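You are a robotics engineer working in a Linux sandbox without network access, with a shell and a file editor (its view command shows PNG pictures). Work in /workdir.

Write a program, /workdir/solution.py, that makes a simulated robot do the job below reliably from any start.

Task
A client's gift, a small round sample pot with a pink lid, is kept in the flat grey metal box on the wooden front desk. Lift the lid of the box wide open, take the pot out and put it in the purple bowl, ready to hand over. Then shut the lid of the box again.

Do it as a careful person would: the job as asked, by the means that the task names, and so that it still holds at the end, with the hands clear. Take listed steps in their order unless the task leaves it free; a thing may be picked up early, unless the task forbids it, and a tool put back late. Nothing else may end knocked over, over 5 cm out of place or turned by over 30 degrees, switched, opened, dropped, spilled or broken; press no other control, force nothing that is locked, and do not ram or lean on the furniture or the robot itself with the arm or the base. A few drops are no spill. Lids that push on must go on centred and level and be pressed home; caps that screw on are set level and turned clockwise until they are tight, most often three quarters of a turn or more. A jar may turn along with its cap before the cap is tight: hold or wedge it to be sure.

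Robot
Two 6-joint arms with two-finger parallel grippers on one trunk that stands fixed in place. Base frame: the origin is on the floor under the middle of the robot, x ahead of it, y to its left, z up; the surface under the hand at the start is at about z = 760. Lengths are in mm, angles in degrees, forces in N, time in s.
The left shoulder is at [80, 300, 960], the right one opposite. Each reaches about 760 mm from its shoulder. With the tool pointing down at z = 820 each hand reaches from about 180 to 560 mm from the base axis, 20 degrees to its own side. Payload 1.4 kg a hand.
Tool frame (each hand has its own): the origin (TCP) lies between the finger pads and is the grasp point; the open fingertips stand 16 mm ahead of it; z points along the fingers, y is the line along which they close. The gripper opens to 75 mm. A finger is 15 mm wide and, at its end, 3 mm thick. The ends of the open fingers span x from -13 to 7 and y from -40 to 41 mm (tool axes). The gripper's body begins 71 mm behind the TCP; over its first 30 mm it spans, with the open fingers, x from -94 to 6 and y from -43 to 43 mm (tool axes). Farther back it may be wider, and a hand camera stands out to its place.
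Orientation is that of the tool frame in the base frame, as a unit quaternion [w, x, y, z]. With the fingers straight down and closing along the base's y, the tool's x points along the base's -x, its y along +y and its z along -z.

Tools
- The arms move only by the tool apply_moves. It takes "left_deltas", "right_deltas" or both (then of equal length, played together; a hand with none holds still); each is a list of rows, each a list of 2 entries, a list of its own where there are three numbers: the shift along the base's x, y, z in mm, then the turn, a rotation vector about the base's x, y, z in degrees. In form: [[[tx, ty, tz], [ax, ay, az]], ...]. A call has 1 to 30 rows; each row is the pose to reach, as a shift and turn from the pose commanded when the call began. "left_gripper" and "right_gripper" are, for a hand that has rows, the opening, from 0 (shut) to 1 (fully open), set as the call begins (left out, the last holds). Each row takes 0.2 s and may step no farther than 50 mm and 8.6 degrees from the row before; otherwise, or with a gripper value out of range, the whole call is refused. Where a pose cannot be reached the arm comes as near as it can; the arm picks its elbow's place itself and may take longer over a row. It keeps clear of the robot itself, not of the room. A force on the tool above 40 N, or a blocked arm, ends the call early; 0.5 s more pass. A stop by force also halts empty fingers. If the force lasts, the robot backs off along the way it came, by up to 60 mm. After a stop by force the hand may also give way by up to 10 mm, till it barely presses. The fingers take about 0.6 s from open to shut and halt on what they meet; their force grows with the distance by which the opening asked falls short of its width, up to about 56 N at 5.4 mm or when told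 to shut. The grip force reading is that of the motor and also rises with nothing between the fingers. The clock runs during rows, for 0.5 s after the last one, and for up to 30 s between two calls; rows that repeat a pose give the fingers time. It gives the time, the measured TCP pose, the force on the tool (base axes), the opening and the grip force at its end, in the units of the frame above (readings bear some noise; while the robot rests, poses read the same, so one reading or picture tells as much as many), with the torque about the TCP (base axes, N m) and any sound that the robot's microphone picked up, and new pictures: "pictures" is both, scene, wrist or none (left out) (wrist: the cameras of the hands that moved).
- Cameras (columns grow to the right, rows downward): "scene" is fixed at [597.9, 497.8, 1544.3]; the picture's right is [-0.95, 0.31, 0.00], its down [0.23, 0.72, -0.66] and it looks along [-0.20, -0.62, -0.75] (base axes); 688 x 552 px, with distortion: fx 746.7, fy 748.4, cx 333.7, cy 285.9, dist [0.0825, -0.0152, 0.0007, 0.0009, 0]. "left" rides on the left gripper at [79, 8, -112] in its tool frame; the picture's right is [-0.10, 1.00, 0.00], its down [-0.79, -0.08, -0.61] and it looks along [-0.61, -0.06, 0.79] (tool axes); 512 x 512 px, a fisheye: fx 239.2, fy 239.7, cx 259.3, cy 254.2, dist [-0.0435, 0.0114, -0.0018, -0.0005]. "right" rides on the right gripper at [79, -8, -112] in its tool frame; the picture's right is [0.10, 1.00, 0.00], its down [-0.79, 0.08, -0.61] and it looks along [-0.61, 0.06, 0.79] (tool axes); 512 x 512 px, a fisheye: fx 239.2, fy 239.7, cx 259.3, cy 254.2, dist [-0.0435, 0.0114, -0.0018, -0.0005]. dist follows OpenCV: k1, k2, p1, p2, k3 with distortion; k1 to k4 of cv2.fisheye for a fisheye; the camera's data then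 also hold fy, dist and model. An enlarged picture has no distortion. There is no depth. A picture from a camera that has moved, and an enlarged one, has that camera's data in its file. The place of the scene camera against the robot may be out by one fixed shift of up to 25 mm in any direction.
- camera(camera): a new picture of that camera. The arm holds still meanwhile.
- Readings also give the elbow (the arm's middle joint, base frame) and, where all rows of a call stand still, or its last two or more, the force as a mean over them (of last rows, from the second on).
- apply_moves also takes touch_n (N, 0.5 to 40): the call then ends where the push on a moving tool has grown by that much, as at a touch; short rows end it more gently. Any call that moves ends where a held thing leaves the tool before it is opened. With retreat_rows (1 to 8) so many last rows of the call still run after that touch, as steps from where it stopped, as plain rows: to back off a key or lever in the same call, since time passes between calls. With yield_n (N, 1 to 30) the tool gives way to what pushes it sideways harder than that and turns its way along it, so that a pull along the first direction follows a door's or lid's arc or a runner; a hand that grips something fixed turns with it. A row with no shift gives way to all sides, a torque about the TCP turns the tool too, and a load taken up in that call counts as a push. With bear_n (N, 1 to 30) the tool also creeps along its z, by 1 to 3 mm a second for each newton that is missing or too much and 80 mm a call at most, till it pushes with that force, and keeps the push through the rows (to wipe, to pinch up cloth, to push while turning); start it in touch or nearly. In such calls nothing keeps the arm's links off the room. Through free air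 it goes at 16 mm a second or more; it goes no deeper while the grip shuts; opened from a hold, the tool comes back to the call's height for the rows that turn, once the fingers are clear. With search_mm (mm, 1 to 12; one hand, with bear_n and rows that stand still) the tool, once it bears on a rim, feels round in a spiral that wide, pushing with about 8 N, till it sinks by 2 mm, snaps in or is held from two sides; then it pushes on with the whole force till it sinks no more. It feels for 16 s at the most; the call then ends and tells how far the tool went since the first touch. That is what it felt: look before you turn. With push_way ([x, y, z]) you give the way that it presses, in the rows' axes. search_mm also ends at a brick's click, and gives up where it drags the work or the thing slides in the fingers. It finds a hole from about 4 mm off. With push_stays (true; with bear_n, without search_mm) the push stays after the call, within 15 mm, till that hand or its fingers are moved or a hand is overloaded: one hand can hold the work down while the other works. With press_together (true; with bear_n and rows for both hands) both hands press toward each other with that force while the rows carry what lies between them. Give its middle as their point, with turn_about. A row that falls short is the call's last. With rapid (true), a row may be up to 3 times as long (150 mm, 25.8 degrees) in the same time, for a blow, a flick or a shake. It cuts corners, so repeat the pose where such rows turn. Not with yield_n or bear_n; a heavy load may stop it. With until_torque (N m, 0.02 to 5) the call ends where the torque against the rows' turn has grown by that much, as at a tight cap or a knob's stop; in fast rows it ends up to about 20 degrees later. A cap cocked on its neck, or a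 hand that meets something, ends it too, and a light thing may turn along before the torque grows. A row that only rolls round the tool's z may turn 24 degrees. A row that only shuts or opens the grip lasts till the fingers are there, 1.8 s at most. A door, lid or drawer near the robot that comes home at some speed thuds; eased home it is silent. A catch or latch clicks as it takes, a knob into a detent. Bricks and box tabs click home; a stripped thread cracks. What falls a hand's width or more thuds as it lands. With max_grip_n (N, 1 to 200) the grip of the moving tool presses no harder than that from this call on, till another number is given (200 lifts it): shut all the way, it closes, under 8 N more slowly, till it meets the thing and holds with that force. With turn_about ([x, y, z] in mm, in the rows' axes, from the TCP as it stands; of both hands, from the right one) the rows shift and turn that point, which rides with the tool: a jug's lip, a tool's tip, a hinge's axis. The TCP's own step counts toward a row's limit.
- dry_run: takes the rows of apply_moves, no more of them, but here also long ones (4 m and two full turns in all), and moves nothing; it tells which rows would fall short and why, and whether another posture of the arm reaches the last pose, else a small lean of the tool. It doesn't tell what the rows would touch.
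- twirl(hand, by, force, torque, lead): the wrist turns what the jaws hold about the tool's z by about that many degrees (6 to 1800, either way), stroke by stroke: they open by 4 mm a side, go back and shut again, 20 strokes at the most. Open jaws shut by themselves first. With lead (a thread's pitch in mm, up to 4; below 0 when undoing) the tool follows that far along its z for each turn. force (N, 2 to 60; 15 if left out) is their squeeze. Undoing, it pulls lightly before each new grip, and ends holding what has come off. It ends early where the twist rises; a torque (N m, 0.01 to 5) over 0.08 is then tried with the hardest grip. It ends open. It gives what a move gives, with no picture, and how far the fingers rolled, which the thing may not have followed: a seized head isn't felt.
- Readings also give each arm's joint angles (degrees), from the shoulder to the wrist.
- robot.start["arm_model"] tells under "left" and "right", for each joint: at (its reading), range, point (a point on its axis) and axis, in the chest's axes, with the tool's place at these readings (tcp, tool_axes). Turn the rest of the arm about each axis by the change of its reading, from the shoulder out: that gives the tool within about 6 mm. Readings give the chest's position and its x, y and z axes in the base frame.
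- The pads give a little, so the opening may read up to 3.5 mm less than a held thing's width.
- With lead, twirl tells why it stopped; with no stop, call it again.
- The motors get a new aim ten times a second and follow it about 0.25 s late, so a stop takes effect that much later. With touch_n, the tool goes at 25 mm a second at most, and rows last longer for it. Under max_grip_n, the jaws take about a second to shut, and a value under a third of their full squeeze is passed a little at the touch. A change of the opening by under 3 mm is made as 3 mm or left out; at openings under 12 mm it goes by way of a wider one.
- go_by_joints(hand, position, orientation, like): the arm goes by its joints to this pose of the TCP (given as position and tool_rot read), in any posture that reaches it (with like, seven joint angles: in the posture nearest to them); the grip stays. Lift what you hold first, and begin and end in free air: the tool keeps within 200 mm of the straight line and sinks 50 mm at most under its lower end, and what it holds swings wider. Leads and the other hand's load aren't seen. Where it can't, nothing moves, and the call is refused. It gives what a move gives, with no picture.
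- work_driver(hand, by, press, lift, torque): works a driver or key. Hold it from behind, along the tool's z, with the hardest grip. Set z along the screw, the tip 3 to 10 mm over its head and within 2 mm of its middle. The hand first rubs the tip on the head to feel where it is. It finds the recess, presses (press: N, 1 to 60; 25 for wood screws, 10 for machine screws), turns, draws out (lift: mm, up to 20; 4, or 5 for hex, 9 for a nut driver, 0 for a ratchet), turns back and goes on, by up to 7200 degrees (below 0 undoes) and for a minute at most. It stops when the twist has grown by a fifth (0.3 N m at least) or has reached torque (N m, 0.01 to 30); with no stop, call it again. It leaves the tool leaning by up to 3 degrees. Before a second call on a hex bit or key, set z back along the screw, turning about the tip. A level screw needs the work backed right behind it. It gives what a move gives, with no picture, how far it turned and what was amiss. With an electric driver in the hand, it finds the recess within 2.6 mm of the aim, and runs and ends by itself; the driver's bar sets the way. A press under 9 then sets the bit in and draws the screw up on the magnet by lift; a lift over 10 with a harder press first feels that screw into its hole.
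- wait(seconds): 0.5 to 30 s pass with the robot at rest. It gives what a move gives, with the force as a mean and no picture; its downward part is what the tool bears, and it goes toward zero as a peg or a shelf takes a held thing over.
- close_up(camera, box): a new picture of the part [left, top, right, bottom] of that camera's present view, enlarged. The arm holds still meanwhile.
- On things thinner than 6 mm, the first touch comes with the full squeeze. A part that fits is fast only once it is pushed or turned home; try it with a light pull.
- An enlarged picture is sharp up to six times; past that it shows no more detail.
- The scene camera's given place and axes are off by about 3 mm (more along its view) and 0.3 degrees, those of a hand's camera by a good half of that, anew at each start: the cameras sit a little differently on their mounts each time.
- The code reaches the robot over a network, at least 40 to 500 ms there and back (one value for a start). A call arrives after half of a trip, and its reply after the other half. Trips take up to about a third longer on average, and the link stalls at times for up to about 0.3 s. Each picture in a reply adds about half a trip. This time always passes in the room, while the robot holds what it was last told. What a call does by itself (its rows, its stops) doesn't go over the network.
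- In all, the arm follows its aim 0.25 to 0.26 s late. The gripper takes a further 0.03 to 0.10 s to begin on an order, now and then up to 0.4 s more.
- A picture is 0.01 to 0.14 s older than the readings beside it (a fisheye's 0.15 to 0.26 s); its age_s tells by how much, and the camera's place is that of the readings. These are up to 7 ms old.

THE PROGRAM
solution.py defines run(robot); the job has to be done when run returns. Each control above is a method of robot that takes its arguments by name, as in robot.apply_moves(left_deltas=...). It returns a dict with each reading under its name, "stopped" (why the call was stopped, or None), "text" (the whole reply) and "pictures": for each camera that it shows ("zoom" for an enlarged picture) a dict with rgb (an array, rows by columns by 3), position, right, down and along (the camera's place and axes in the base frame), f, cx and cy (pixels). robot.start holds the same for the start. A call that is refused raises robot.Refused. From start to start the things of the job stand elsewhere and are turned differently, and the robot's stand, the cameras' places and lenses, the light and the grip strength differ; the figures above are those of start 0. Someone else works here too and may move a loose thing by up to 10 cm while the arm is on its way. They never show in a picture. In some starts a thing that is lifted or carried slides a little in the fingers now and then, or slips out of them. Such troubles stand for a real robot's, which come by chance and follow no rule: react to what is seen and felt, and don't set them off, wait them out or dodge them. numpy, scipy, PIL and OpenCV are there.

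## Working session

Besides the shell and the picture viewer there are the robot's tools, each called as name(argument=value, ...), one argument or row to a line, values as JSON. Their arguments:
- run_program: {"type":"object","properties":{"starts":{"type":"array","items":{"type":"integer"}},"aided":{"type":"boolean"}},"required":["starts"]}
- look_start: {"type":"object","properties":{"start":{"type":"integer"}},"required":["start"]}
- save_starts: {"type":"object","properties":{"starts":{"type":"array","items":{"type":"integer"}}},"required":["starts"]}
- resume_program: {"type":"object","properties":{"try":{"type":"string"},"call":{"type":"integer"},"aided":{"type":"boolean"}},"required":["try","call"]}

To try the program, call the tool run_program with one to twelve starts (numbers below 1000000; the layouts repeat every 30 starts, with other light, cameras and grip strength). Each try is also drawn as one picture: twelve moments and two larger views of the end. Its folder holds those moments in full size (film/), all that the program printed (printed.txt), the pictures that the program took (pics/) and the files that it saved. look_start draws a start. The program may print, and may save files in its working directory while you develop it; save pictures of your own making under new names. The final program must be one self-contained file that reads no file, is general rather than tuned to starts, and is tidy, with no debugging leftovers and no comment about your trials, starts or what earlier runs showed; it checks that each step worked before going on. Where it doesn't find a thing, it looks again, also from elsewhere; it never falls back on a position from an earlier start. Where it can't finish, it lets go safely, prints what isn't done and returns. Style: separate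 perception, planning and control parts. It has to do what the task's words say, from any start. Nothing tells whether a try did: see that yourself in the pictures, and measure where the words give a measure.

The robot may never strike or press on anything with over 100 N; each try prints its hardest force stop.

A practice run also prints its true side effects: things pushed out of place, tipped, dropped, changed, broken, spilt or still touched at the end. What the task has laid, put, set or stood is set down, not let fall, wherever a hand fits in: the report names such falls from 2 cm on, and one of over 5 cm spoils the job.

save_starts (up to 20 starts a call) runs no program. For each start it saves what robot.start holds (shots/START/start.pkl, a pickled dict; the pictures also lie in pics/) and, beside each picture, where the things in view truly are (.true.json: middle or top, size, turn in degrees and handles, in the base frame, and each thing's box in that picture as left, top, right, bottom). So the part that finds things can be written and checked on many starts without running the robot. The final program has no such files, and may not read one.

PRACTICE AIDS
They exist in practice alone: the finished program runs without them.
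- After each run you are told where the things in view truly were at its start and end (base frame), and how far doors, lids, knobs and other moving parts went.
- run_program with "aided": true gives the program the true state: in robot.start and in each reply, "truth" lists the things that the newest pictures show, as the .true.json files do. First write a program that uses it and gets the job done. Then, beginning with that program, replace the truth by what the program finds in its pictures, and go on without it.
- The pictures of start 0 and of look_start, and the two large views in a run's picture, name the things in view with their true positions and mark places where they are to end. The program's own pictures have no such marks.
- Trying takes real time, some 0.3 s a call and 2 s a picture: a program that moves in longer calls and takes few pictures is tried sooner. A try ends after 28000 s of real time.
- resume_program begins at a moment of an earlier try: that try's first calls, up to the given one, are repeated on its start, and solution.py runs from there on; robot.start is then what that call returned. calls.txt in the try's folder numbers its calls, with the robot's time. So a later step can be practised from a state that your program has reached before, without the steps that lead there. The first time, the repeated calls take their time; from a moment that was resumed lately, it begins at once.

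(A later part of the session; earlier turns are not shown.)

View /workdir/dev/m1.png

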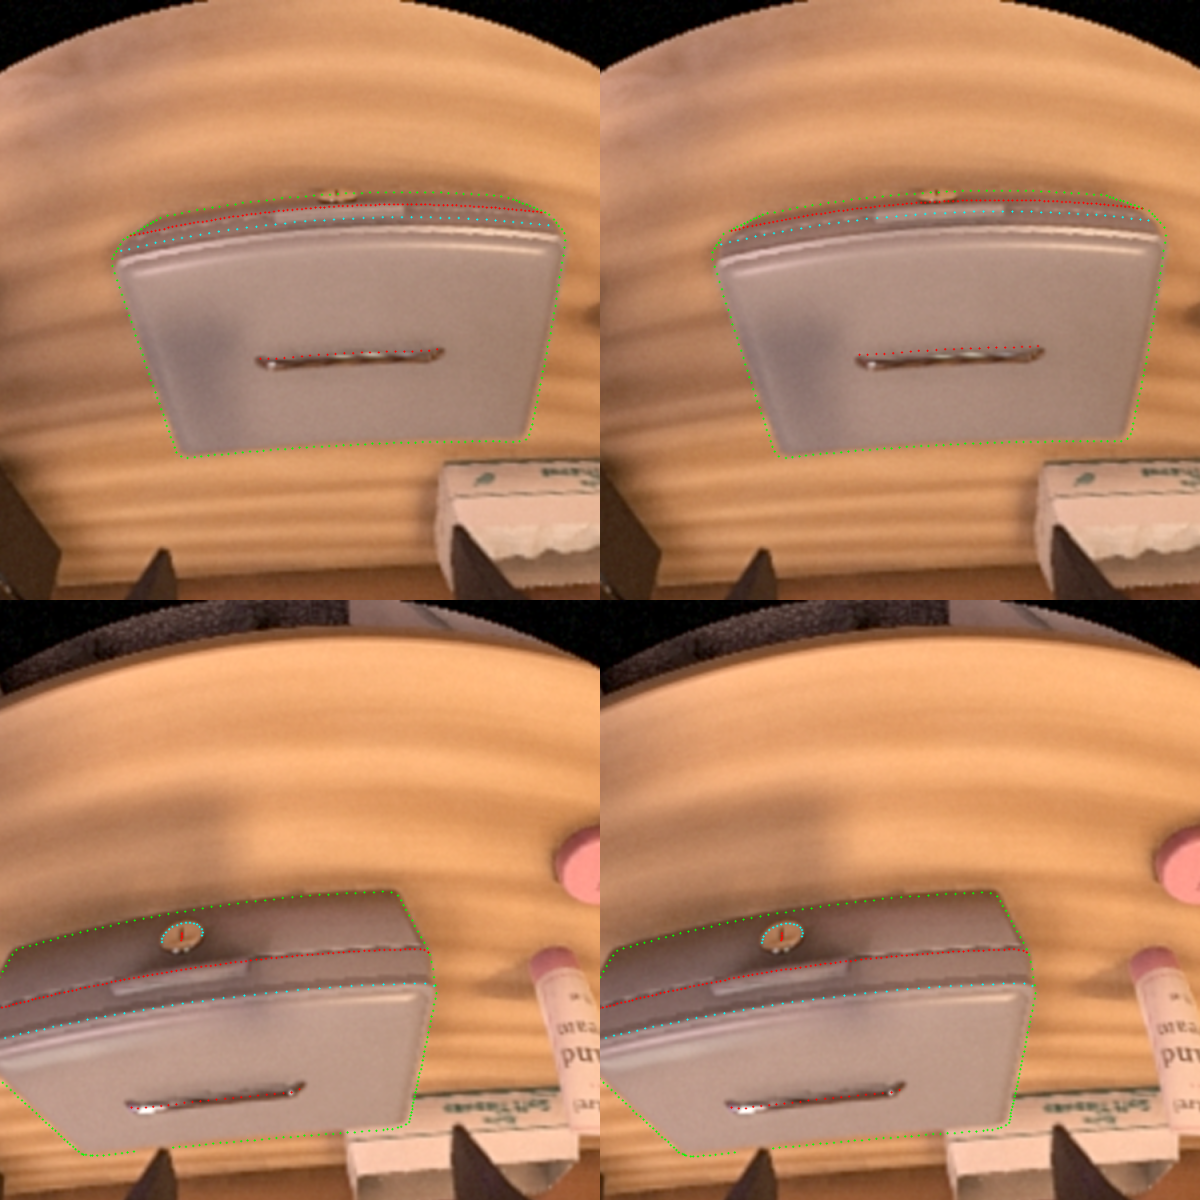

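```bash
cd /workdir && ls -la . src dev && wc -l src/* && cat src/00_head.py src/10_geometry.py src/15_kinematics.py src/20_view.py
```

```text
.:
total 80
drwxr-xr-x 10 agent agent  4096 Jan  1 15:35 .
drwxr-xr-x 22 root  root   4096 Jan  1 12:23 ..
drwxr-xr-x  2 agent agent  4096 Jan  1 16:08 __pycache__
drwxr-xr-x  2 agent agent  4096 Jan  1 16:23 dev
drwxr-xr-x  4 agent agent  4096 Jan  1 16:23 old
drwxr-xr-x  2 agent agent  4096 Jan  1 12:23 pics
drwxr-xr-x 32 agent agent  4096 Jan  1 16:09 runs
drwxr-xr-x 22 agent agent  4096 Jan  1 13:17 shots
-rw-r--r--  1 agent agent 37441 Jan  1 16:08 solution.py
drwxr-xr-x  2 agent agent  4096 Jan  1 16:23 src
drwxr-xr-x  3 agent agent  4096 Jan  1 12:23 start0

dev:
total 5048
drwxr-xr-x  2 agent agent    4096 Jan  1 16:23 .
drwxr-xr-x 10 agent agent    4096 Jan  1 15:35 ..
-rw-r--r--  1 agent agent 1356912 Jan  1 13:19 a.png
-rw-r--r--  1 agent agent     440 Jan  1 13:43 ba.npy
-rw-r--r--  1 agent agent    5142 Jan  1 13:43 ba.py
-rw-r--r--  1 agent agent     956 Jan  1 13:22 e1.py
-rw-r--r--  1 agent agent    1476 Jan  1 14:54 e10.py
-rw-r--r--  1 agent agent    1935 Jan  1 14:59 e11.py
-rw-r--r--  1 agent agent    1614 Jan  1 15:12 e12.py
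-rw-r--r--  1 agent agent    2485 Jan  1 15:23 e13.py
-rw-r--r--  1 agent agent    3479 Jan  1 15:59 e14.py
-rw-r--r--  1 agent agent    5368 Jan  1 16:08 e15.py
-rw-r--r--  1 agent agent     954 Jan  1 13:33 e2.py
-rw-r--r--  1 agent agent    1309 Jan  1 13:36 e3.py
-rw-r--r--  1 agent agent     930 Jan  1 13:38 e4.py
-rw-r--r--  1 agent agent     742 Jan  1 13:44 e5.py
-rw-r--r--  1 agent agent    1276 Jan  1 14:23 e6.py
-rw-r--r--  1 agent agent     195 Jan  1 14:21 e7.py
-rw-r--r--  1 agent agent    1099 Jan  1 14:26 e8.py
-rw-r--r--  1 agent agent    1157 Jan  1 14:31 e9.py
-rw-r--r--  1 agent agent    1007 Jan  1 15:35 env.py
-rw-r--r--  1 agent agent   14448 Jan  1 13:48 err.pkl
-rw-r--r--  1 agent agent     943 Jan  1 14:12 fit_err.py
-rw-r--r--  1 agent agent    2679 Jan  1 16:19 fitbox.py
-rw-r--r--  1 agent agent     626 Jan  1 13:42 grid.py
-rw-r--r--  1 agent agent    1979 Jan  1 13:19 kin.py
-rw-r--r--  1 agent agent    1957 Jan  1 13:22 lib0.py
-rw-r--r--  1 agent agent    3646 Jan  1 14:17 lib1.py
-rw-r--r--  1 agent agent    2863 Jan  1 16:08 lib2.py
-rw-r--r--  1 agent agent 1311431 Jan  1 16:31 m1.png
-rw-r--r--  1 agent agent 2300035 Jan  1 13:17 m2.png
-rwxr-xr-x  1 agent agent     125 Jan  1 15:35 mk.sh
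-rw-r--r--  1 agent agent     698 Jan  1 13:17 mont.py
-rw-r--r--  1 agent agent     957 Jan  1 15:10 ov.py
-rw-r--r--  1 agent agent     760 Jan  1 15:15 prof.py
-rw-r--r--  1 agent agent     702 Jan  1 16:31 q.py
-rw-r--r--  1 agent agent     590 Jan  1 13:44 reach.py
-rw-r--r--  1 agent agent    2224 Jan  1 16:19 rp.py
-rw-r--r--  1 agent agent    3929 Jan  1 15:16 search2.py
-rw-r--r--  1 agent agent    1951 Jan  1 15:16 search3.py
-rw-r--r--  1 agent agent     457 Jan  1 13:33 show.py
-rw-r--r--  1 agent agent     940 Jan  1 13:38 stiff.py
-rw-r--r--  1 agent agent    1744 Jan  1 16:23 t1.py
-rw-r--r--  1 agent agent     934 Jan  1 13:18 tab.py
-rw-r--r--  1 agent agent    2088 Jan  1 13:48 tr.py

src:
total 72
drwxr-xr-x  2 agent agent 4096 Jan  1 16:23 .
drwxr-xr-x 10 agent agent 4096 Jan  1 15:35 ..
-rw-r--r--  1 agent agent 1047 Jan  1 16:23 00_head.py
-rw-r--r--  1 agent agent 2754 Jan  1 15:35 10_geometry.py
-rw-r--r--  1 agent agent 2654 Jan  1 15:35 15_kinematics.py
-rw-r--r--  1 agent agent 4212 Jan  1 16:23 20_view.py
-rw-r--r--  1 agent agent 8251 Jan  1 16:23 25_edges.py
-rw-r--r--  1 agent agent 5270 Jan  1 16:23 30_box.py
-rw-r--r--  1 agent agent 4520 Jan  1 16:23 35_things.py
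-rw-r--r--  1 agent agent 4809 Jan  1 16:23 40_survey.py
-rw-r--r--  1 agent agent 4362 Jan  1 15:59 60_arm.py
   25 src/00_head.py
   78 src/10_geometry.py
   50 src/15_kinematics.py
   82 src/20_view.py
  155 src/25_edges.py
  119 src/30_box.py
   98 src/35_things.py
   97 src/40_survey.py
   91 src/60_arm.py
  795 total
"""Open the cash box, put the sample pot from it into the purple bowl, and shut the box.

Lengths are in mm, angles in degrees, forces in N.
"""
from collections import namedtuple

import cv2
import numpy as np
from scipy.ndimage import shift as shift_image
from scipy.spatial import ConvexHull
from scipy.spatial.transform import Rotation

DESK_Z = 760.0
UP = np.array([0.0, 0.0, 1.0])

FULL_GAP = 75.0
FINGERTIP = np.array([0.0, 0.0, 16.0])
# The gripper in the tool frame. A finger is given as cross-sections: z, x from, x to, thickness.
FINGER_SECTIONS = ((16, -6, 6, 3), (-14, -32, 7, 8), (-32, -49, 7, 14), (-53, -94, 8, 24), (-66, -94, 8, 26))
FINGER_PARTS = [np.array([[x, y, z] for z, near, far, thick in pair for x in (near, far) for y in (0, thick)], float)
                for pair in zip(FINGER_SECTIONS, FINGER_SECTIONS[1:])]
GRIPPER_BODY = np.array([[x, y, z] for x in (-94, 8) for y in (-48, 48) for z in (-64, -100)], float)


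CAMERA_BODY = np.array([[x, y, z] for x in (70, 102) for y in (-21, 21) for z in (-104, -134)], float)
# ----------------------------------------------------------------------------
# Geometry
# ----------------------------------------------------------------------------

def unit(v):
    v = np.asarray(v, float)
    return v / np.maximum(np.linalg.norm(v, axis=-1, keepdims=True), 1e-12)


def turn(rotvec):
    """Rotation matrix of a rotation vector in degrees."""
    return Rotation.from_rotvec(rotvec, degrees=True).as_matrix()


def rotvec_of(R):
    return Rotation.from_matrix(R).as_rotvec(degrees=True)


class Pose:
    """A rigid placement; `a * b` chains two, `a(points)` maps points."""

    def __init__(self, p=(0, 0, 0), R=None):
        self.p = np.array(p, float)
        self.R = np.eye(3) if R is None else np.array(R, float)

    def __call__(self, points):
        return np.asarray(points, float) @ self.R.T + self.p

    def __mul__(self, other):
        return Pose(self(other.p), self.R @ other.R)

    def inverse(self):
        return Pose(-self.R.T @ self.p, self.R.T)

    def shifted(self, shift):
        return Pose(self.p + shift, self.R)

    def moved(self, step):
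        """Shifted by step[:3] and turned about its own origin by step[3:]."""
        return Pose(self.p + step[:3], turn(step[3:]) @ self.R)

    def step_to(self, other):
        return np.r_[other.p - self.p, rotvec_of(other.R @ self.R.T)]


def tool_axes(pitch, yaw=0.0, roll=0.0):
    """Fingers down, then swung forward by pitch, headed by yaw and rolled about themselves."""
    return turn([0, 0, yaw]) @ turn([0, -pitch, 0]) @ np.diag([-1.0, 1.0, -1.0]) @ turn([0, 0, roll])


def tool_pose(point, axes, tool_point=(0, 0, 0)):
    """The pose of the tool that puts `tool_point` (tool frame) at `point`."""
    return Pose(np.asarray(point, float) - axes @ np.asarray(tool_point, float), axes)


def lever(arm):
    """Takes a small step (shift, turn) of a body at one point to its step at a point `arm` from there."""
    matrix = np.eye(6)
    matrix[:3, 3:] = np.radians(np.cross(np.eye(3), arm)).T
    return matrix


def circle(centre, u, v, radius, count):
    a = np.linspace(0, 2 * np.pi, count, endpoint=False)[:, None]
    return np.asarray(centre, float) + radius * (np.cos(a) * np.asarray(u) + np.sin(a) * np.asarray(v))


def resample(line, spacing):
    """Evenly spaced points and tangents along a polyline."""
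    line = np.asarray(line, float)
    reach = np.r_[0, np.cumsum(np.linalg.norm(np.diff(line, axis=0), axis=1))]
    count = max(1, int(round(reach[-1] / spacing)))
    at = (np.arange(count) + 0.5) * reach[-1] / count
    piece = np.clip(np.searchsorted(reach, at) - 1, 0, len(line) - 2)
    tangents = unit(line[piece + 1] - line[piece])
    return line[piece] + tangents * (at - reach[piece])[:, None], tangents


class Chain:
    """The kinematics of one arm; joints are its six moving ones, in degrees."""

    def __init__(self, start, hand):
        model = start["arm_model"][hand]
        chest = Pose(start["chest position"], np.array(start["chest axes"], float).T)
        self.used = [i for i, axis in enumerate(model["axis"]) if np.linalg.norm(axis) > 0.5]
        self.home = np.array(model["at"], float)[self.used]
        self.low, self.high = np.array(model["range"], float)[self.used].T
        self.points = chest(np.array(model["point"], float)[self.used])
        self.axes = unit(np.array(model["axis"], float)[self.used] @ chest.R.T)
        tool_axes = Rotation.from_matrix(np.array(model["tool_axes"], float).T).as_matrix()
        self.tool = chest * Pose(model["tcp"], tool_axes)

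    def place(self, joints):
        """The tool's pose and its Jacobian (mm and degrees for each degree of a joint)."""
        carried, points, axes = Pose(), [], []
        turns = turn(self.axes * (joints - self.home)[:, None])
        for point, axis, R in zip(self.points, self.axes, turns):
            points.append(carried(point))
            axes.append(carried.R @ axis)
            carried = carried * Pose(point - R @ point, R)
        tool = carried * self.tool
        return tool, np.vstack([np.radians(np.cross(axes, tool.p - np.array(points))).T, np.transpose(axes)])

    def pose(self, joints):
        return self.place(joints)[0]

    def solve(self, pose, near, offsets=0.0):
        """Readings near the given ones at which the tool comes closest to the pose, and the miss in mm.

        The joints truly stand `offsets` from their readings."""
        found = self._descend(pose, np.array(near, float), offsets)
        if found[1] > 1.0:
            fresh = np.r_[near[0], 50, 70, 0, 90, near[5]]
            return min(found, self._descend(pose, fresh, offsets), key=lambda x: x[1])
        return found

    def _descend(self, pose, joints, offsets):
        weights = np.array([1, 1, 1, 3, 3, 3.0])
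        for _ in range(40):
            tool, jacobian = self.place(joints + offsets)
            miss, slopes = weights * tool.step_to(pose), weights[:, None] * jacobian
            pull = slopes.T @ miss
            slopes = slopes * ~(((joints <= self.low) & (pull < 0)) | ((joints >= self.high) & (pull > 0)))
            step = np.linalg.solve(slopes.T @ slopes + 0.02 * np.eye(6), slopes.T @ miss)
            joints = np.clip(joints + step * min(1.0, 15.0 / max(np.abs(step).max(), 1e-9)), self.low, self.high)
            if np.abs(step).max() < 0.005:
                break
        return joints, float(np.linalg.norm(miss))
# ----------------------------------------------------------------------------
# Perception: pictures
# ----------------------------------------------------------------------------

def sample(image, uv):
    """Bilinear look-up of an image at an array of pixel positions."""
    flat = np.asarray(uv, np.float32).reshape(-1, 2)
    width = 1024
    padded = np.zeros((-(-len(flat) // width) * width, 2), np.float32)
    padded[:len(flat)] = flat
    values = cv2.remap(image, padded.reshape(-1, width, 2), None, cv2.INTER_LINEAR,
                       borderMode=cv2.BORDER_REPLICATE)
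    return values.reshape((-1,) + image.shape[2:])[:len(flat)].reshape(np.shape(uv)[:-1] + image.shape[2:])


class View:
    """One picture of a hand camera, with its lens and its place on the tool."""

    def __init__(self, picture, tool, gap, shrink=1):
        self.rgb = cv2.resize(np.asarray(picture["rgb"]), None, fx=1 / shrink, fy=1 / shrink,
                              interpolation=cv2.INTER_AREA)
        self.focal = np.array([picture["f"], picture.get("fy", picture["f"])], float) / shrink
        self.centre = (np.array([picture["cx"], picture["cy"]], float) + 0.5) / shrink - 0.5
        self.fisheye = np.array(picture["dist"], float) if picture.get("model") == "fisheye" else None
        self.bleed = 0.0 if self.fisheye is None else 0.7     # pixels by which the desk bleeds into the box
        axes = np.array([picture["right"], picture["down"], picture["along"]], float).T
        self.mount = tool.inverse() * Pose(picture["position"], Rotation.from_matrix(axes).as_matrix())
        self.gap = gap
        log = np.log(cv2.GaussianBlur(self.rgb.astype(np.float32), (0, 0), 0.6) + 6.0)
        self.light = log.mean(axis=2)
        self.red = cv2.GaussianBlur(log[..., 0] - log[..., 1], (0, 0), 0.6)
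        self.yellow = cv2.GaussianBlur(log[..., 1] - log[..., 2], (0, 0), 0.6)
        self.colour = cv2.merge([self.light, 2.0 * self.red, 1.5 * self.yellow])
        self.free = self._free_mask()
        self._blurred = {}

    def blurred(self, scale):
        if scale not in self._blurred:
            self._blurred[scale] = cv2.GaussianBlur(self.colour, (0, 0), 0.6 * scale)
        return self._blurred[scale]

    def _bend(self, angle):
        k, s = self.fisheye, angle * angle
        return angle * (1 + s * (k[0] + s * (k[1] + s * (k[2] + s * k[3]))))

    def project(self, points):
        """Pixels of points given in the camera's frame."""
        points = np.asarray(points, float)
        if self.fisheye is None:
            return points[..., :2] / np.maximum(points[..., 2:], 1e-3) * self.focal + self.centre
        off = np.maximum(np.linalg.norm(points[..., :2], axis=-1, keepdims=True), 1e-9)
        angle = np.minimum(np.arctan2(off, points[..., 2:]), 1.5)
        return points[..., :2] / off * self._bend(angle) * self.focal + self.centre

    def solid_mask(self, corners):
        """Pixels covered by the convex hull of points given in the camera's frame."""
        share = np.linspace(0, 1, 8)[:, None, None, None]
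        dense = (corners[:, None] * share + corners[None] * (1 - share)).reshape(-1, 3)
        mask = np.zeros(self.light.shape, np.uint8)
        pixels = np.clip(np.round(self.project(dense)), -9000, 9000).astype(np.int32)
        cv2.fillConvexPoly(mask, cv2.convexHull(pixels), 1)
        return mask > 0

    def _free_mask(self):
        """Pixels that show the room rather than the gripper or the rim of the lens."""
        height, width = self.light.shape
        free = np.zeros((height, width), np.uint8)
        free[3:-3, 3:-3] = 1
        if self.fisheye is not None:
            rows, columns = np.mgrid[:height, :width]
            free[np.hypot(columns - self.centre[0], rows - self.centre[1]) > 0.48 * width] = 0
        to_camera = self.mount.inverse()
        for side in (-1, 1):
            for part in FINGER_PARTS:
                free[self.solid_mask(to_camera((part + [0, self.gap / 2, 0]) * [1, side, 1]))] = 0
        free[self.solid_mask(to_camera(GRIPPER_BODY))] = 0
        return cv2.erode(free, np.ones((5, 5), np.uint8)).astype(np.float32)

    def shows(self, uv):
        return sample(self.free, uv) > 0.5
```

```bash
cd /workdir && cat src/25_edges.py src/30_box.py
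```

```text
# ----------------------------------------------------------------------------
# Perception: matching the edges of a known shape to a picture
# ----------------------------------------------------------------------------

STEP, DARK_LINE, LIGHT_LINE, GREY_INSIDE, PINK_INSIDE = range(5)      # how an edge shows


def saturate(contrast):
    return contrast / (contrast + 0.2)


class Edges:
    """Points along the edges of a shape, with their tangents and kinds.

    An outline runs so that the inside lies to its right in the picture."""

    def __init__(self):
        self.points, self.tangents, self.kinds = np.zeros((0, 3)), np.zeros((0, 3)), np.zeros(0, int)

    def add(self, points, tangents, kind, keep=slice(None)):
        self.points = np.vstack([self.points, points[keep]])
        self.tangents = np.vstack([self.tangents, tangents[keep]])
        self.kinds = np.r_[self.kinds, np.full(len(points[keep]), kind)]

    def pixels(self, view, cameras):
        """Pixels and outward pixel normals of the edges for each of several camera poses."""
        p, R = np.array([c.p for c in cameras]), np.array([c.R for c in cameras])
        uv = view.project((self.points - p[:, None]) @ R)
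        along = unit(view.project((self.points + self.tangents - p[:, None]) @ R) - uv)
        return uv, np.stack([along[..., 1], -along[..., 0]], axis=-1)

    def contrast(self, view, uv, normals, scale):
        """How strongly the picture shows each edge at uv."""
        colour = view.colour if scale <= 1 else view.blurred(scale)
        change = sample(colour, uv + scale * normals) - sample(colour, uv - scale * normals)
        step = np.linalg.norm(change, axis=-1)
        light = np.ascontiguousarray(colour[..., 0])
        sides = [sample(light, uv + way * 1.7 * scale * normals) - sample(light, uv) for way in (-1, 1)]
        return np.maximum(0, np.choose(self.kinds, [
            step,
            2.5 * scale * np.minimum(*sides),
            -2.5 * scale * np.maximum(*sides),
            0.5 * step + 0.7 * np.maximum(change[..., 1] + change[..., 2], -0.5 * step),
            0.5 * step + 0.7 * np.maximum(change[..., 2] - change[..., 1], -0.5 * step)]))

    def nearest(self, view, uv, normals, reach):
        """For each edge: how far along its normal the picture shows it, how clearly, and if it is in sight."""
        offsets = np.arange(-reach - 1.5, reach + 1.51, 0.25)[:, None]
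        probes = uv + offsets[..., None] * normals
        contrast = self.contrast(view, probes, normals, 1)
        clear = saturate(contrast)
        peak = np.argmax(clear * np.exp(-0.3 * (offsets / reach) ** 2) * (np.abs(offsets) <= reach), axis=0)
        # A step in the logarithm peaks on its dark side; weighing by brightness finds its middle.
        is_line = np.isin(self.kinds, (DARK_LINE, LIGHT_LINE))
        weights = (contrast * np.exp(sample(view.light, probes) * ~is_line)) ** 4 + 1e-12
        miss = offsets[peak, 0]
        for _ in range(2):
            near = weights * (np.abs(offsets - miss) <= 1.5)
            miss = (near * offsets).sum(axis=0) / near.sum(axis=0)
        miss += view.bleed * (self.kinds == GREY_INSIDE)
        shown = view.shows(uv + reach * normals) & view.shows(uv - reach * normals)
        clear = clear[peak, np.arange(len(peak))]
        return miss, clear * (shown & (clear > 0.22) & (np.abs(miss) < reach)), shown

    def scores(self, view, cameras, scale):
        """The mean response for each camera pose; what is out of sight counts as middling."""
        uv, normals = self.pixels(view, cameras)
        return np.where(view.shows(uv), saturate(self.contrast(view, uv, normals, scale)), 0.3).mean(axis=1)


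def outline(corners, eye, spacing):
    """Points and tangents along the outline of a convex solid as seen from `eye`."""
    along = unit(unit(corners - eye).mean(axis=0))
    across = unit(np.cross(along, [0.1, 1.0, 0.2]))
    seen = (corners - eye) @ np.array([across, np.cross(along, across), along]).T
    order = ConvexHull(seen[:, :2] / np.maximum(seen[:, 2:], 1.0)).vertices
    return resample(corners[np.r_[order, order[0]]], spacing)


def in_line_with(corners, eye, points, reach=0.98):
    """For which points the line of sight meets a convex solid, up to `reach` times their distance."""
    planes = ConvexHull(corners).equations
    start = planes[:, :3] @ eye + planes[:, 3] + 1.0
    rate = (points - eye) @ planes[:, :3].T
    crossing = -start / np.where(np.abs(rate) < 1e-9, 1e-9, rate)
    enter = np.where(rate < 0, crossing, 0).max(axis=1)
    return enter < np.where(rate >= 0, crossing, reach).min(axis=1, initial=reach)


Match = namedtuple("Match", "step cov share score")


def search(view, shape, place, spread, seed):
    """Random search for the step at which a shape's edges fit the picture best.

    `place(step)` gives the camera's pose in the shape's frame, and `shape(eye, coarseness)` the edges
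    that show from there. `spread` is the covariance of the step."""
    random = np.random.default_rng(seed)
    steps, weights = np.linalg.cholesky(spread), np.linspace(1, 0.05, 20) / 10.5
    mean, root = np.zeros(6), np.eye(6)
    for scale, count in ((5, 900), (4, 400), (3, 300), (3, 200), (2, 200), (2, 200), (1.4, 200)):
        tries = mean + random.standard_normal((count, 6)) @ root.T
        tries[0] = mean
        scores = shape(place(steps @ mean).p, 1.8).scores(view, [place(steps @ t) for t in tries], scale)
        best = tries[np.argsort(0.002 * (tries ** 2).sum(axis=1) - scores)[:len(weights)]]
        mean = weights @ best
        root = np.linalg.cholesky(0.85 * np.cov(best.T) + 0.15 * root @ root.T + 1e-4 * np.eye(6))
    return steps @ mean


def refine(view, shape, place, spread, step):
    """Pulls the edges onto those of the picture; `share` tells how many of them are met."""
    stiffness = np.linalg.inv(spread)
    for reach in (5.0, 4.0, 3.0, 2.0, 2.0):
        edges = shape(place(step).p, 1.0)
        uv, normals = edges.pixels(view, [place(step)] + [place(step + 0.1 * e) for e in np.eye(6)])
        slopes = np.sum((uv[1:] - uv[0]) * normals[0], axis=-1).T / 0.1
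        miss, clear, shown = edges.nearest(view, uv[0], normals[0], reach)
        change = np.zeros(6)
        for _ in range(6):
            weights = 0.5 * clear / (1 + ((miss - slopes @ change) / (0.3 * reach)) ** 2)
            normal = slopes.T @ (weights[:, None] * slopes) + stiffness
            change = np.linalg.solve(normal, slopes.T @ (weights * miss) - stiffness @ step)
        step = step + change
    met = (clear > 0) & (np.abs(miss - slopes @ change) < 1.3)
    share = met.sum() / max(shown.sum(), 0.3 * len(shown))
    return Match(step, np.linalg.inv(normal), share, edges.scores(view, [place(step)], 1.4)[0])


def match(view, shape, place, spread, tries=2):
    """The best of several searches, each refined."""
    found = [refine(view, shape, place, spread, search(view, shape, place, spread, seed)) for seed in range(tries)]
    return max(found, key=lambda m: m.score)


def match_thing(view, camera, shape, guess, spread, tries=2):
    """The pose of a thing that lies near `guess`, and the match that gave it."""
    found = match(view, shape, lambda step: guess.moved(step).inverse() * camera, spread, tries)
    return guess.moved(found.step), found


def spots(view, camera, feature, corners, height, radius, count):
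    """Round patches of about this radius on a level plane in which `feature` stands out, best first."""
    pitch = radius / 8.0
    xs, ys = (np.arange(low, high, pitch) for low, high in np.sort(corners, axis=0).T[:2])
    grid = np.stack(np.meshgrid(xs, ys, [height], indexing="ij"), axis=-1)[:, :, 0]
    uv = view.project(camera.inverse()(grid))
    plan = sample(feature, uv)
    middle, edge = cv2.GaussianBlur(plan, (0, 0), 3.0), cv2.GaussianBlur(plan, (0, 0), 1.5)
    around = [shift_image(edge, offset, order=1, mode="nearest") for offset in circle([0, 0], [1, 0], [0, 1], 12, 10)]
    standing = (middle - np.sort(around, axis=0)[-3]) * view.shows(uv)
    peaks = np.argwhere((standing == cv2.dilate(standing, np.ones((13, 13), np.uint8))) & (standing > 0.04))
    return [grid[i, j] for i, j in sorted(peaks, key=lambda at: -standing[tuple(at)])[:count]]


# ----------------------------------------------------------------------------
# Perception: the box
# ----------------------------------------------------------------------------
# Box frame: origin on the desk under the middle, x from the lock toward the hinge, z up.

BOX_DEPTH, BOX_WIDTH, BOX_CORNER = 83.4, 125.0, 7.3      # half sizes at the seam; corner radius
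SEAM_Z, LID_TOP = 53.3, 82.0
HINGE = np.array([85.0, 0.0, 54.0])
WIDE_OPEN = 105.0
LOCK, LOCK_RADIUS = np.array([-83.8, 0.0, 29.8]), 11.0
HANDLE = np.array([[0, -54, 82.5], [0, -46, 84.8], [0, 46, 84.8], [0, 54, 82.5]], float)


def ring(height, inset):
    """A closed, rounded rectangle round the box, anticlockwise from above."""
    points = []
    for quarter, (sx, sy) in enumerate(((1, 1), (-1, 1), (-1, -1), (1, -1))):
        a = (quarter + np.linspace(0, 1, 4)) * np.pi / 2
        points.append(np.c_[sx * (BOX_DEPTH - inset - BOX_CORNER) + BOX_CORNER * np.cos(a),
                            sy * (BOX_WIDTH - inset - BOX_CORNER) + BOX_CORNER * np.sin(a),
                            np.full(4, height)])
    points = np.vstack(points)
    return np.vstack([points, points[:1]])


SEAM, RIM, LID_RIM, SHOULDER = ring(SEAM_Z, 0.0), ring(52.6, 1.0), ring(54.0, 0.4), ring(74.7, 0.9)
BODY = np.vstack([ring(0.5, 7.5), ring(52.6, 0.0)])
LID = np.vstack([LID_RIM, SHOULDER, ring(79.2, 7.5), ring(LID_TOP, 13.0)])


def lid_pose(angle):
    """Takes points of the shut lid to where they are when it is open by `angle`."""
    R = turn([0, angle, 0])
    return Pose(HINGE - R @ HINGE, R)


def near_side(line, eye, spacing):
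    """Points and tangents of a ring, and which of them lie on walls that face the eye."""
    points, tangents = resample(line, spacing)
    return points, tangents, np.sum(np.cross(tangents, [0, 0, 1]) * unit(eye - points), axis=1) > 0.2


def add_lock(edges, eye):
    if unit(eye - LOCK)[0] < -0.35:
        rim = circle(LOCK, [0, 1, 0], [0, 0, 1], LOCK_RADIUS, 24)
        points, tangents = resample(np.vstack([rim, rim[:1]]), 2.5)
        edges.add(points, tangents, STEP, points[:, 2] < LOCK[2] + 3)
        edges.add(*resample([LOCK - [0.5, 0, 3.5], LOCK - [0.5, 0, -3.5]], 1.5), DARK_LINE)


def shut_box(eye, coarseness):
    edges, spacing = Edges(), 5.0 * coarseness
    add_lock(edges, eye)
    edges.add(*outline(np.vstack([BODY, LID]), eye, spacing), GREY_INSIDE)
    for line, kind, step in ((SEAM, DARK_LINE, spacing / 2), (SHOULDER, STEP, spacing)):
        points, tangents, near = near_side(line, eye, step)
        edges.add(points, tangents, kind, near)
    if eye[2] > 100:
        edges.add(*resample(HANDLE, spacing), DARK_LINE)
    return edges


def open_box(angle, body=True):
    """The shape of the box with its lid open by `angle`, or of that lid alone."""
    swing = lid_pose(angle)
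    lid = swing(LID)

    def shape(eye, coarseness):
        edges, spacing = Edges(), 5.0 * coarseness
        if body:
            add_lock(edges, eye)
            points, tangents = outline(BODY, eye, spacing)
            edges.add(points, tangents, GREY_INSIDE, ~in_line_with(lid, eye, points, 9.0))
            points, tangents, near = near_side(RIM, eye, spacing / 2)
            edges.add(points, tangents, LIGHT_LINE, near & ~in_line_with(lid, eye, points))
        points, tangents = outline(lid, eye, spacing)
        edges.add(points, tangents, GREY_INSIDE, ~in_line_with(BODY, eye, points, 9.0))
        lid_eye = swing.inverse()(eye)
        for line, shows in ((LID_RIM, lid_eye[2] < SEAM_Z), (SHOULDER, lid_eye[2] > 85)):
            points, tangents, near = near_side(line, lid_eye, spacing)
            points = swing(points)
            edges.add(points, tangents @ swing.R.T, STEP, near & shows & ~in_line_with(BODY, eye, points))
        return edges

    return shape


def box_shape(angle):
    return open_box(angle) if angle > 0 else shut_box


def lid_angle(view, camera, low, high):
    """The angle in a range at which the lid's edges fit the picture best."""
    angles = np.arange(low, high + 0.1, 1.0)
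    scores = [open_box(angle, body=False)(camera.p, 1.0).scores(view, [camera], 2)[0] for angle in angles]
    return angles[np.argmax(scores)]


def level_pose(pose):
    """The nearest pose that stands flat on the desk."""
    return Pose([pose.p[0], pose.p[1], DESK_Z], turn([0, 0, rotvec_of(pose.R)[2]]))


def search_desk(view, camera, angle):
    """Looks for the box all over the desk in front of the camera; gives its pose and the match."""
    shape, random, cells = box_shape(angle), np.random.default_rng(0), []
    for x in range(370, 700, 60):
        for y in range(-130, 360, 60):
            cell = Pose([x, y, DESK_Z])
            steps = random.uniform(-1, 1, (400, 6)) * [30, 30, 8, 0, 0, 20]
            edges = shape(cell.inverse()(camera.p), 2.5)
            scores = edges.scores(view, [cell.moved(step).inverse() * camera for step in steps], 6)
            cells.append((scores.max(), cell.moved(steps[np.argmax(scores)])))
    spread = np.diag(np.array([12, 12, 10, 2.5, 2.5, 5]) ** 2)
    found = [match_thing(view, camera, shape, guess, spread, 1) for _, guess in sorted(cells, key=lambda c: -c[0])[:5]]
    pose, best = max(found, key=lambda f: f[1].score)
    return level_pose(pose), best
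```

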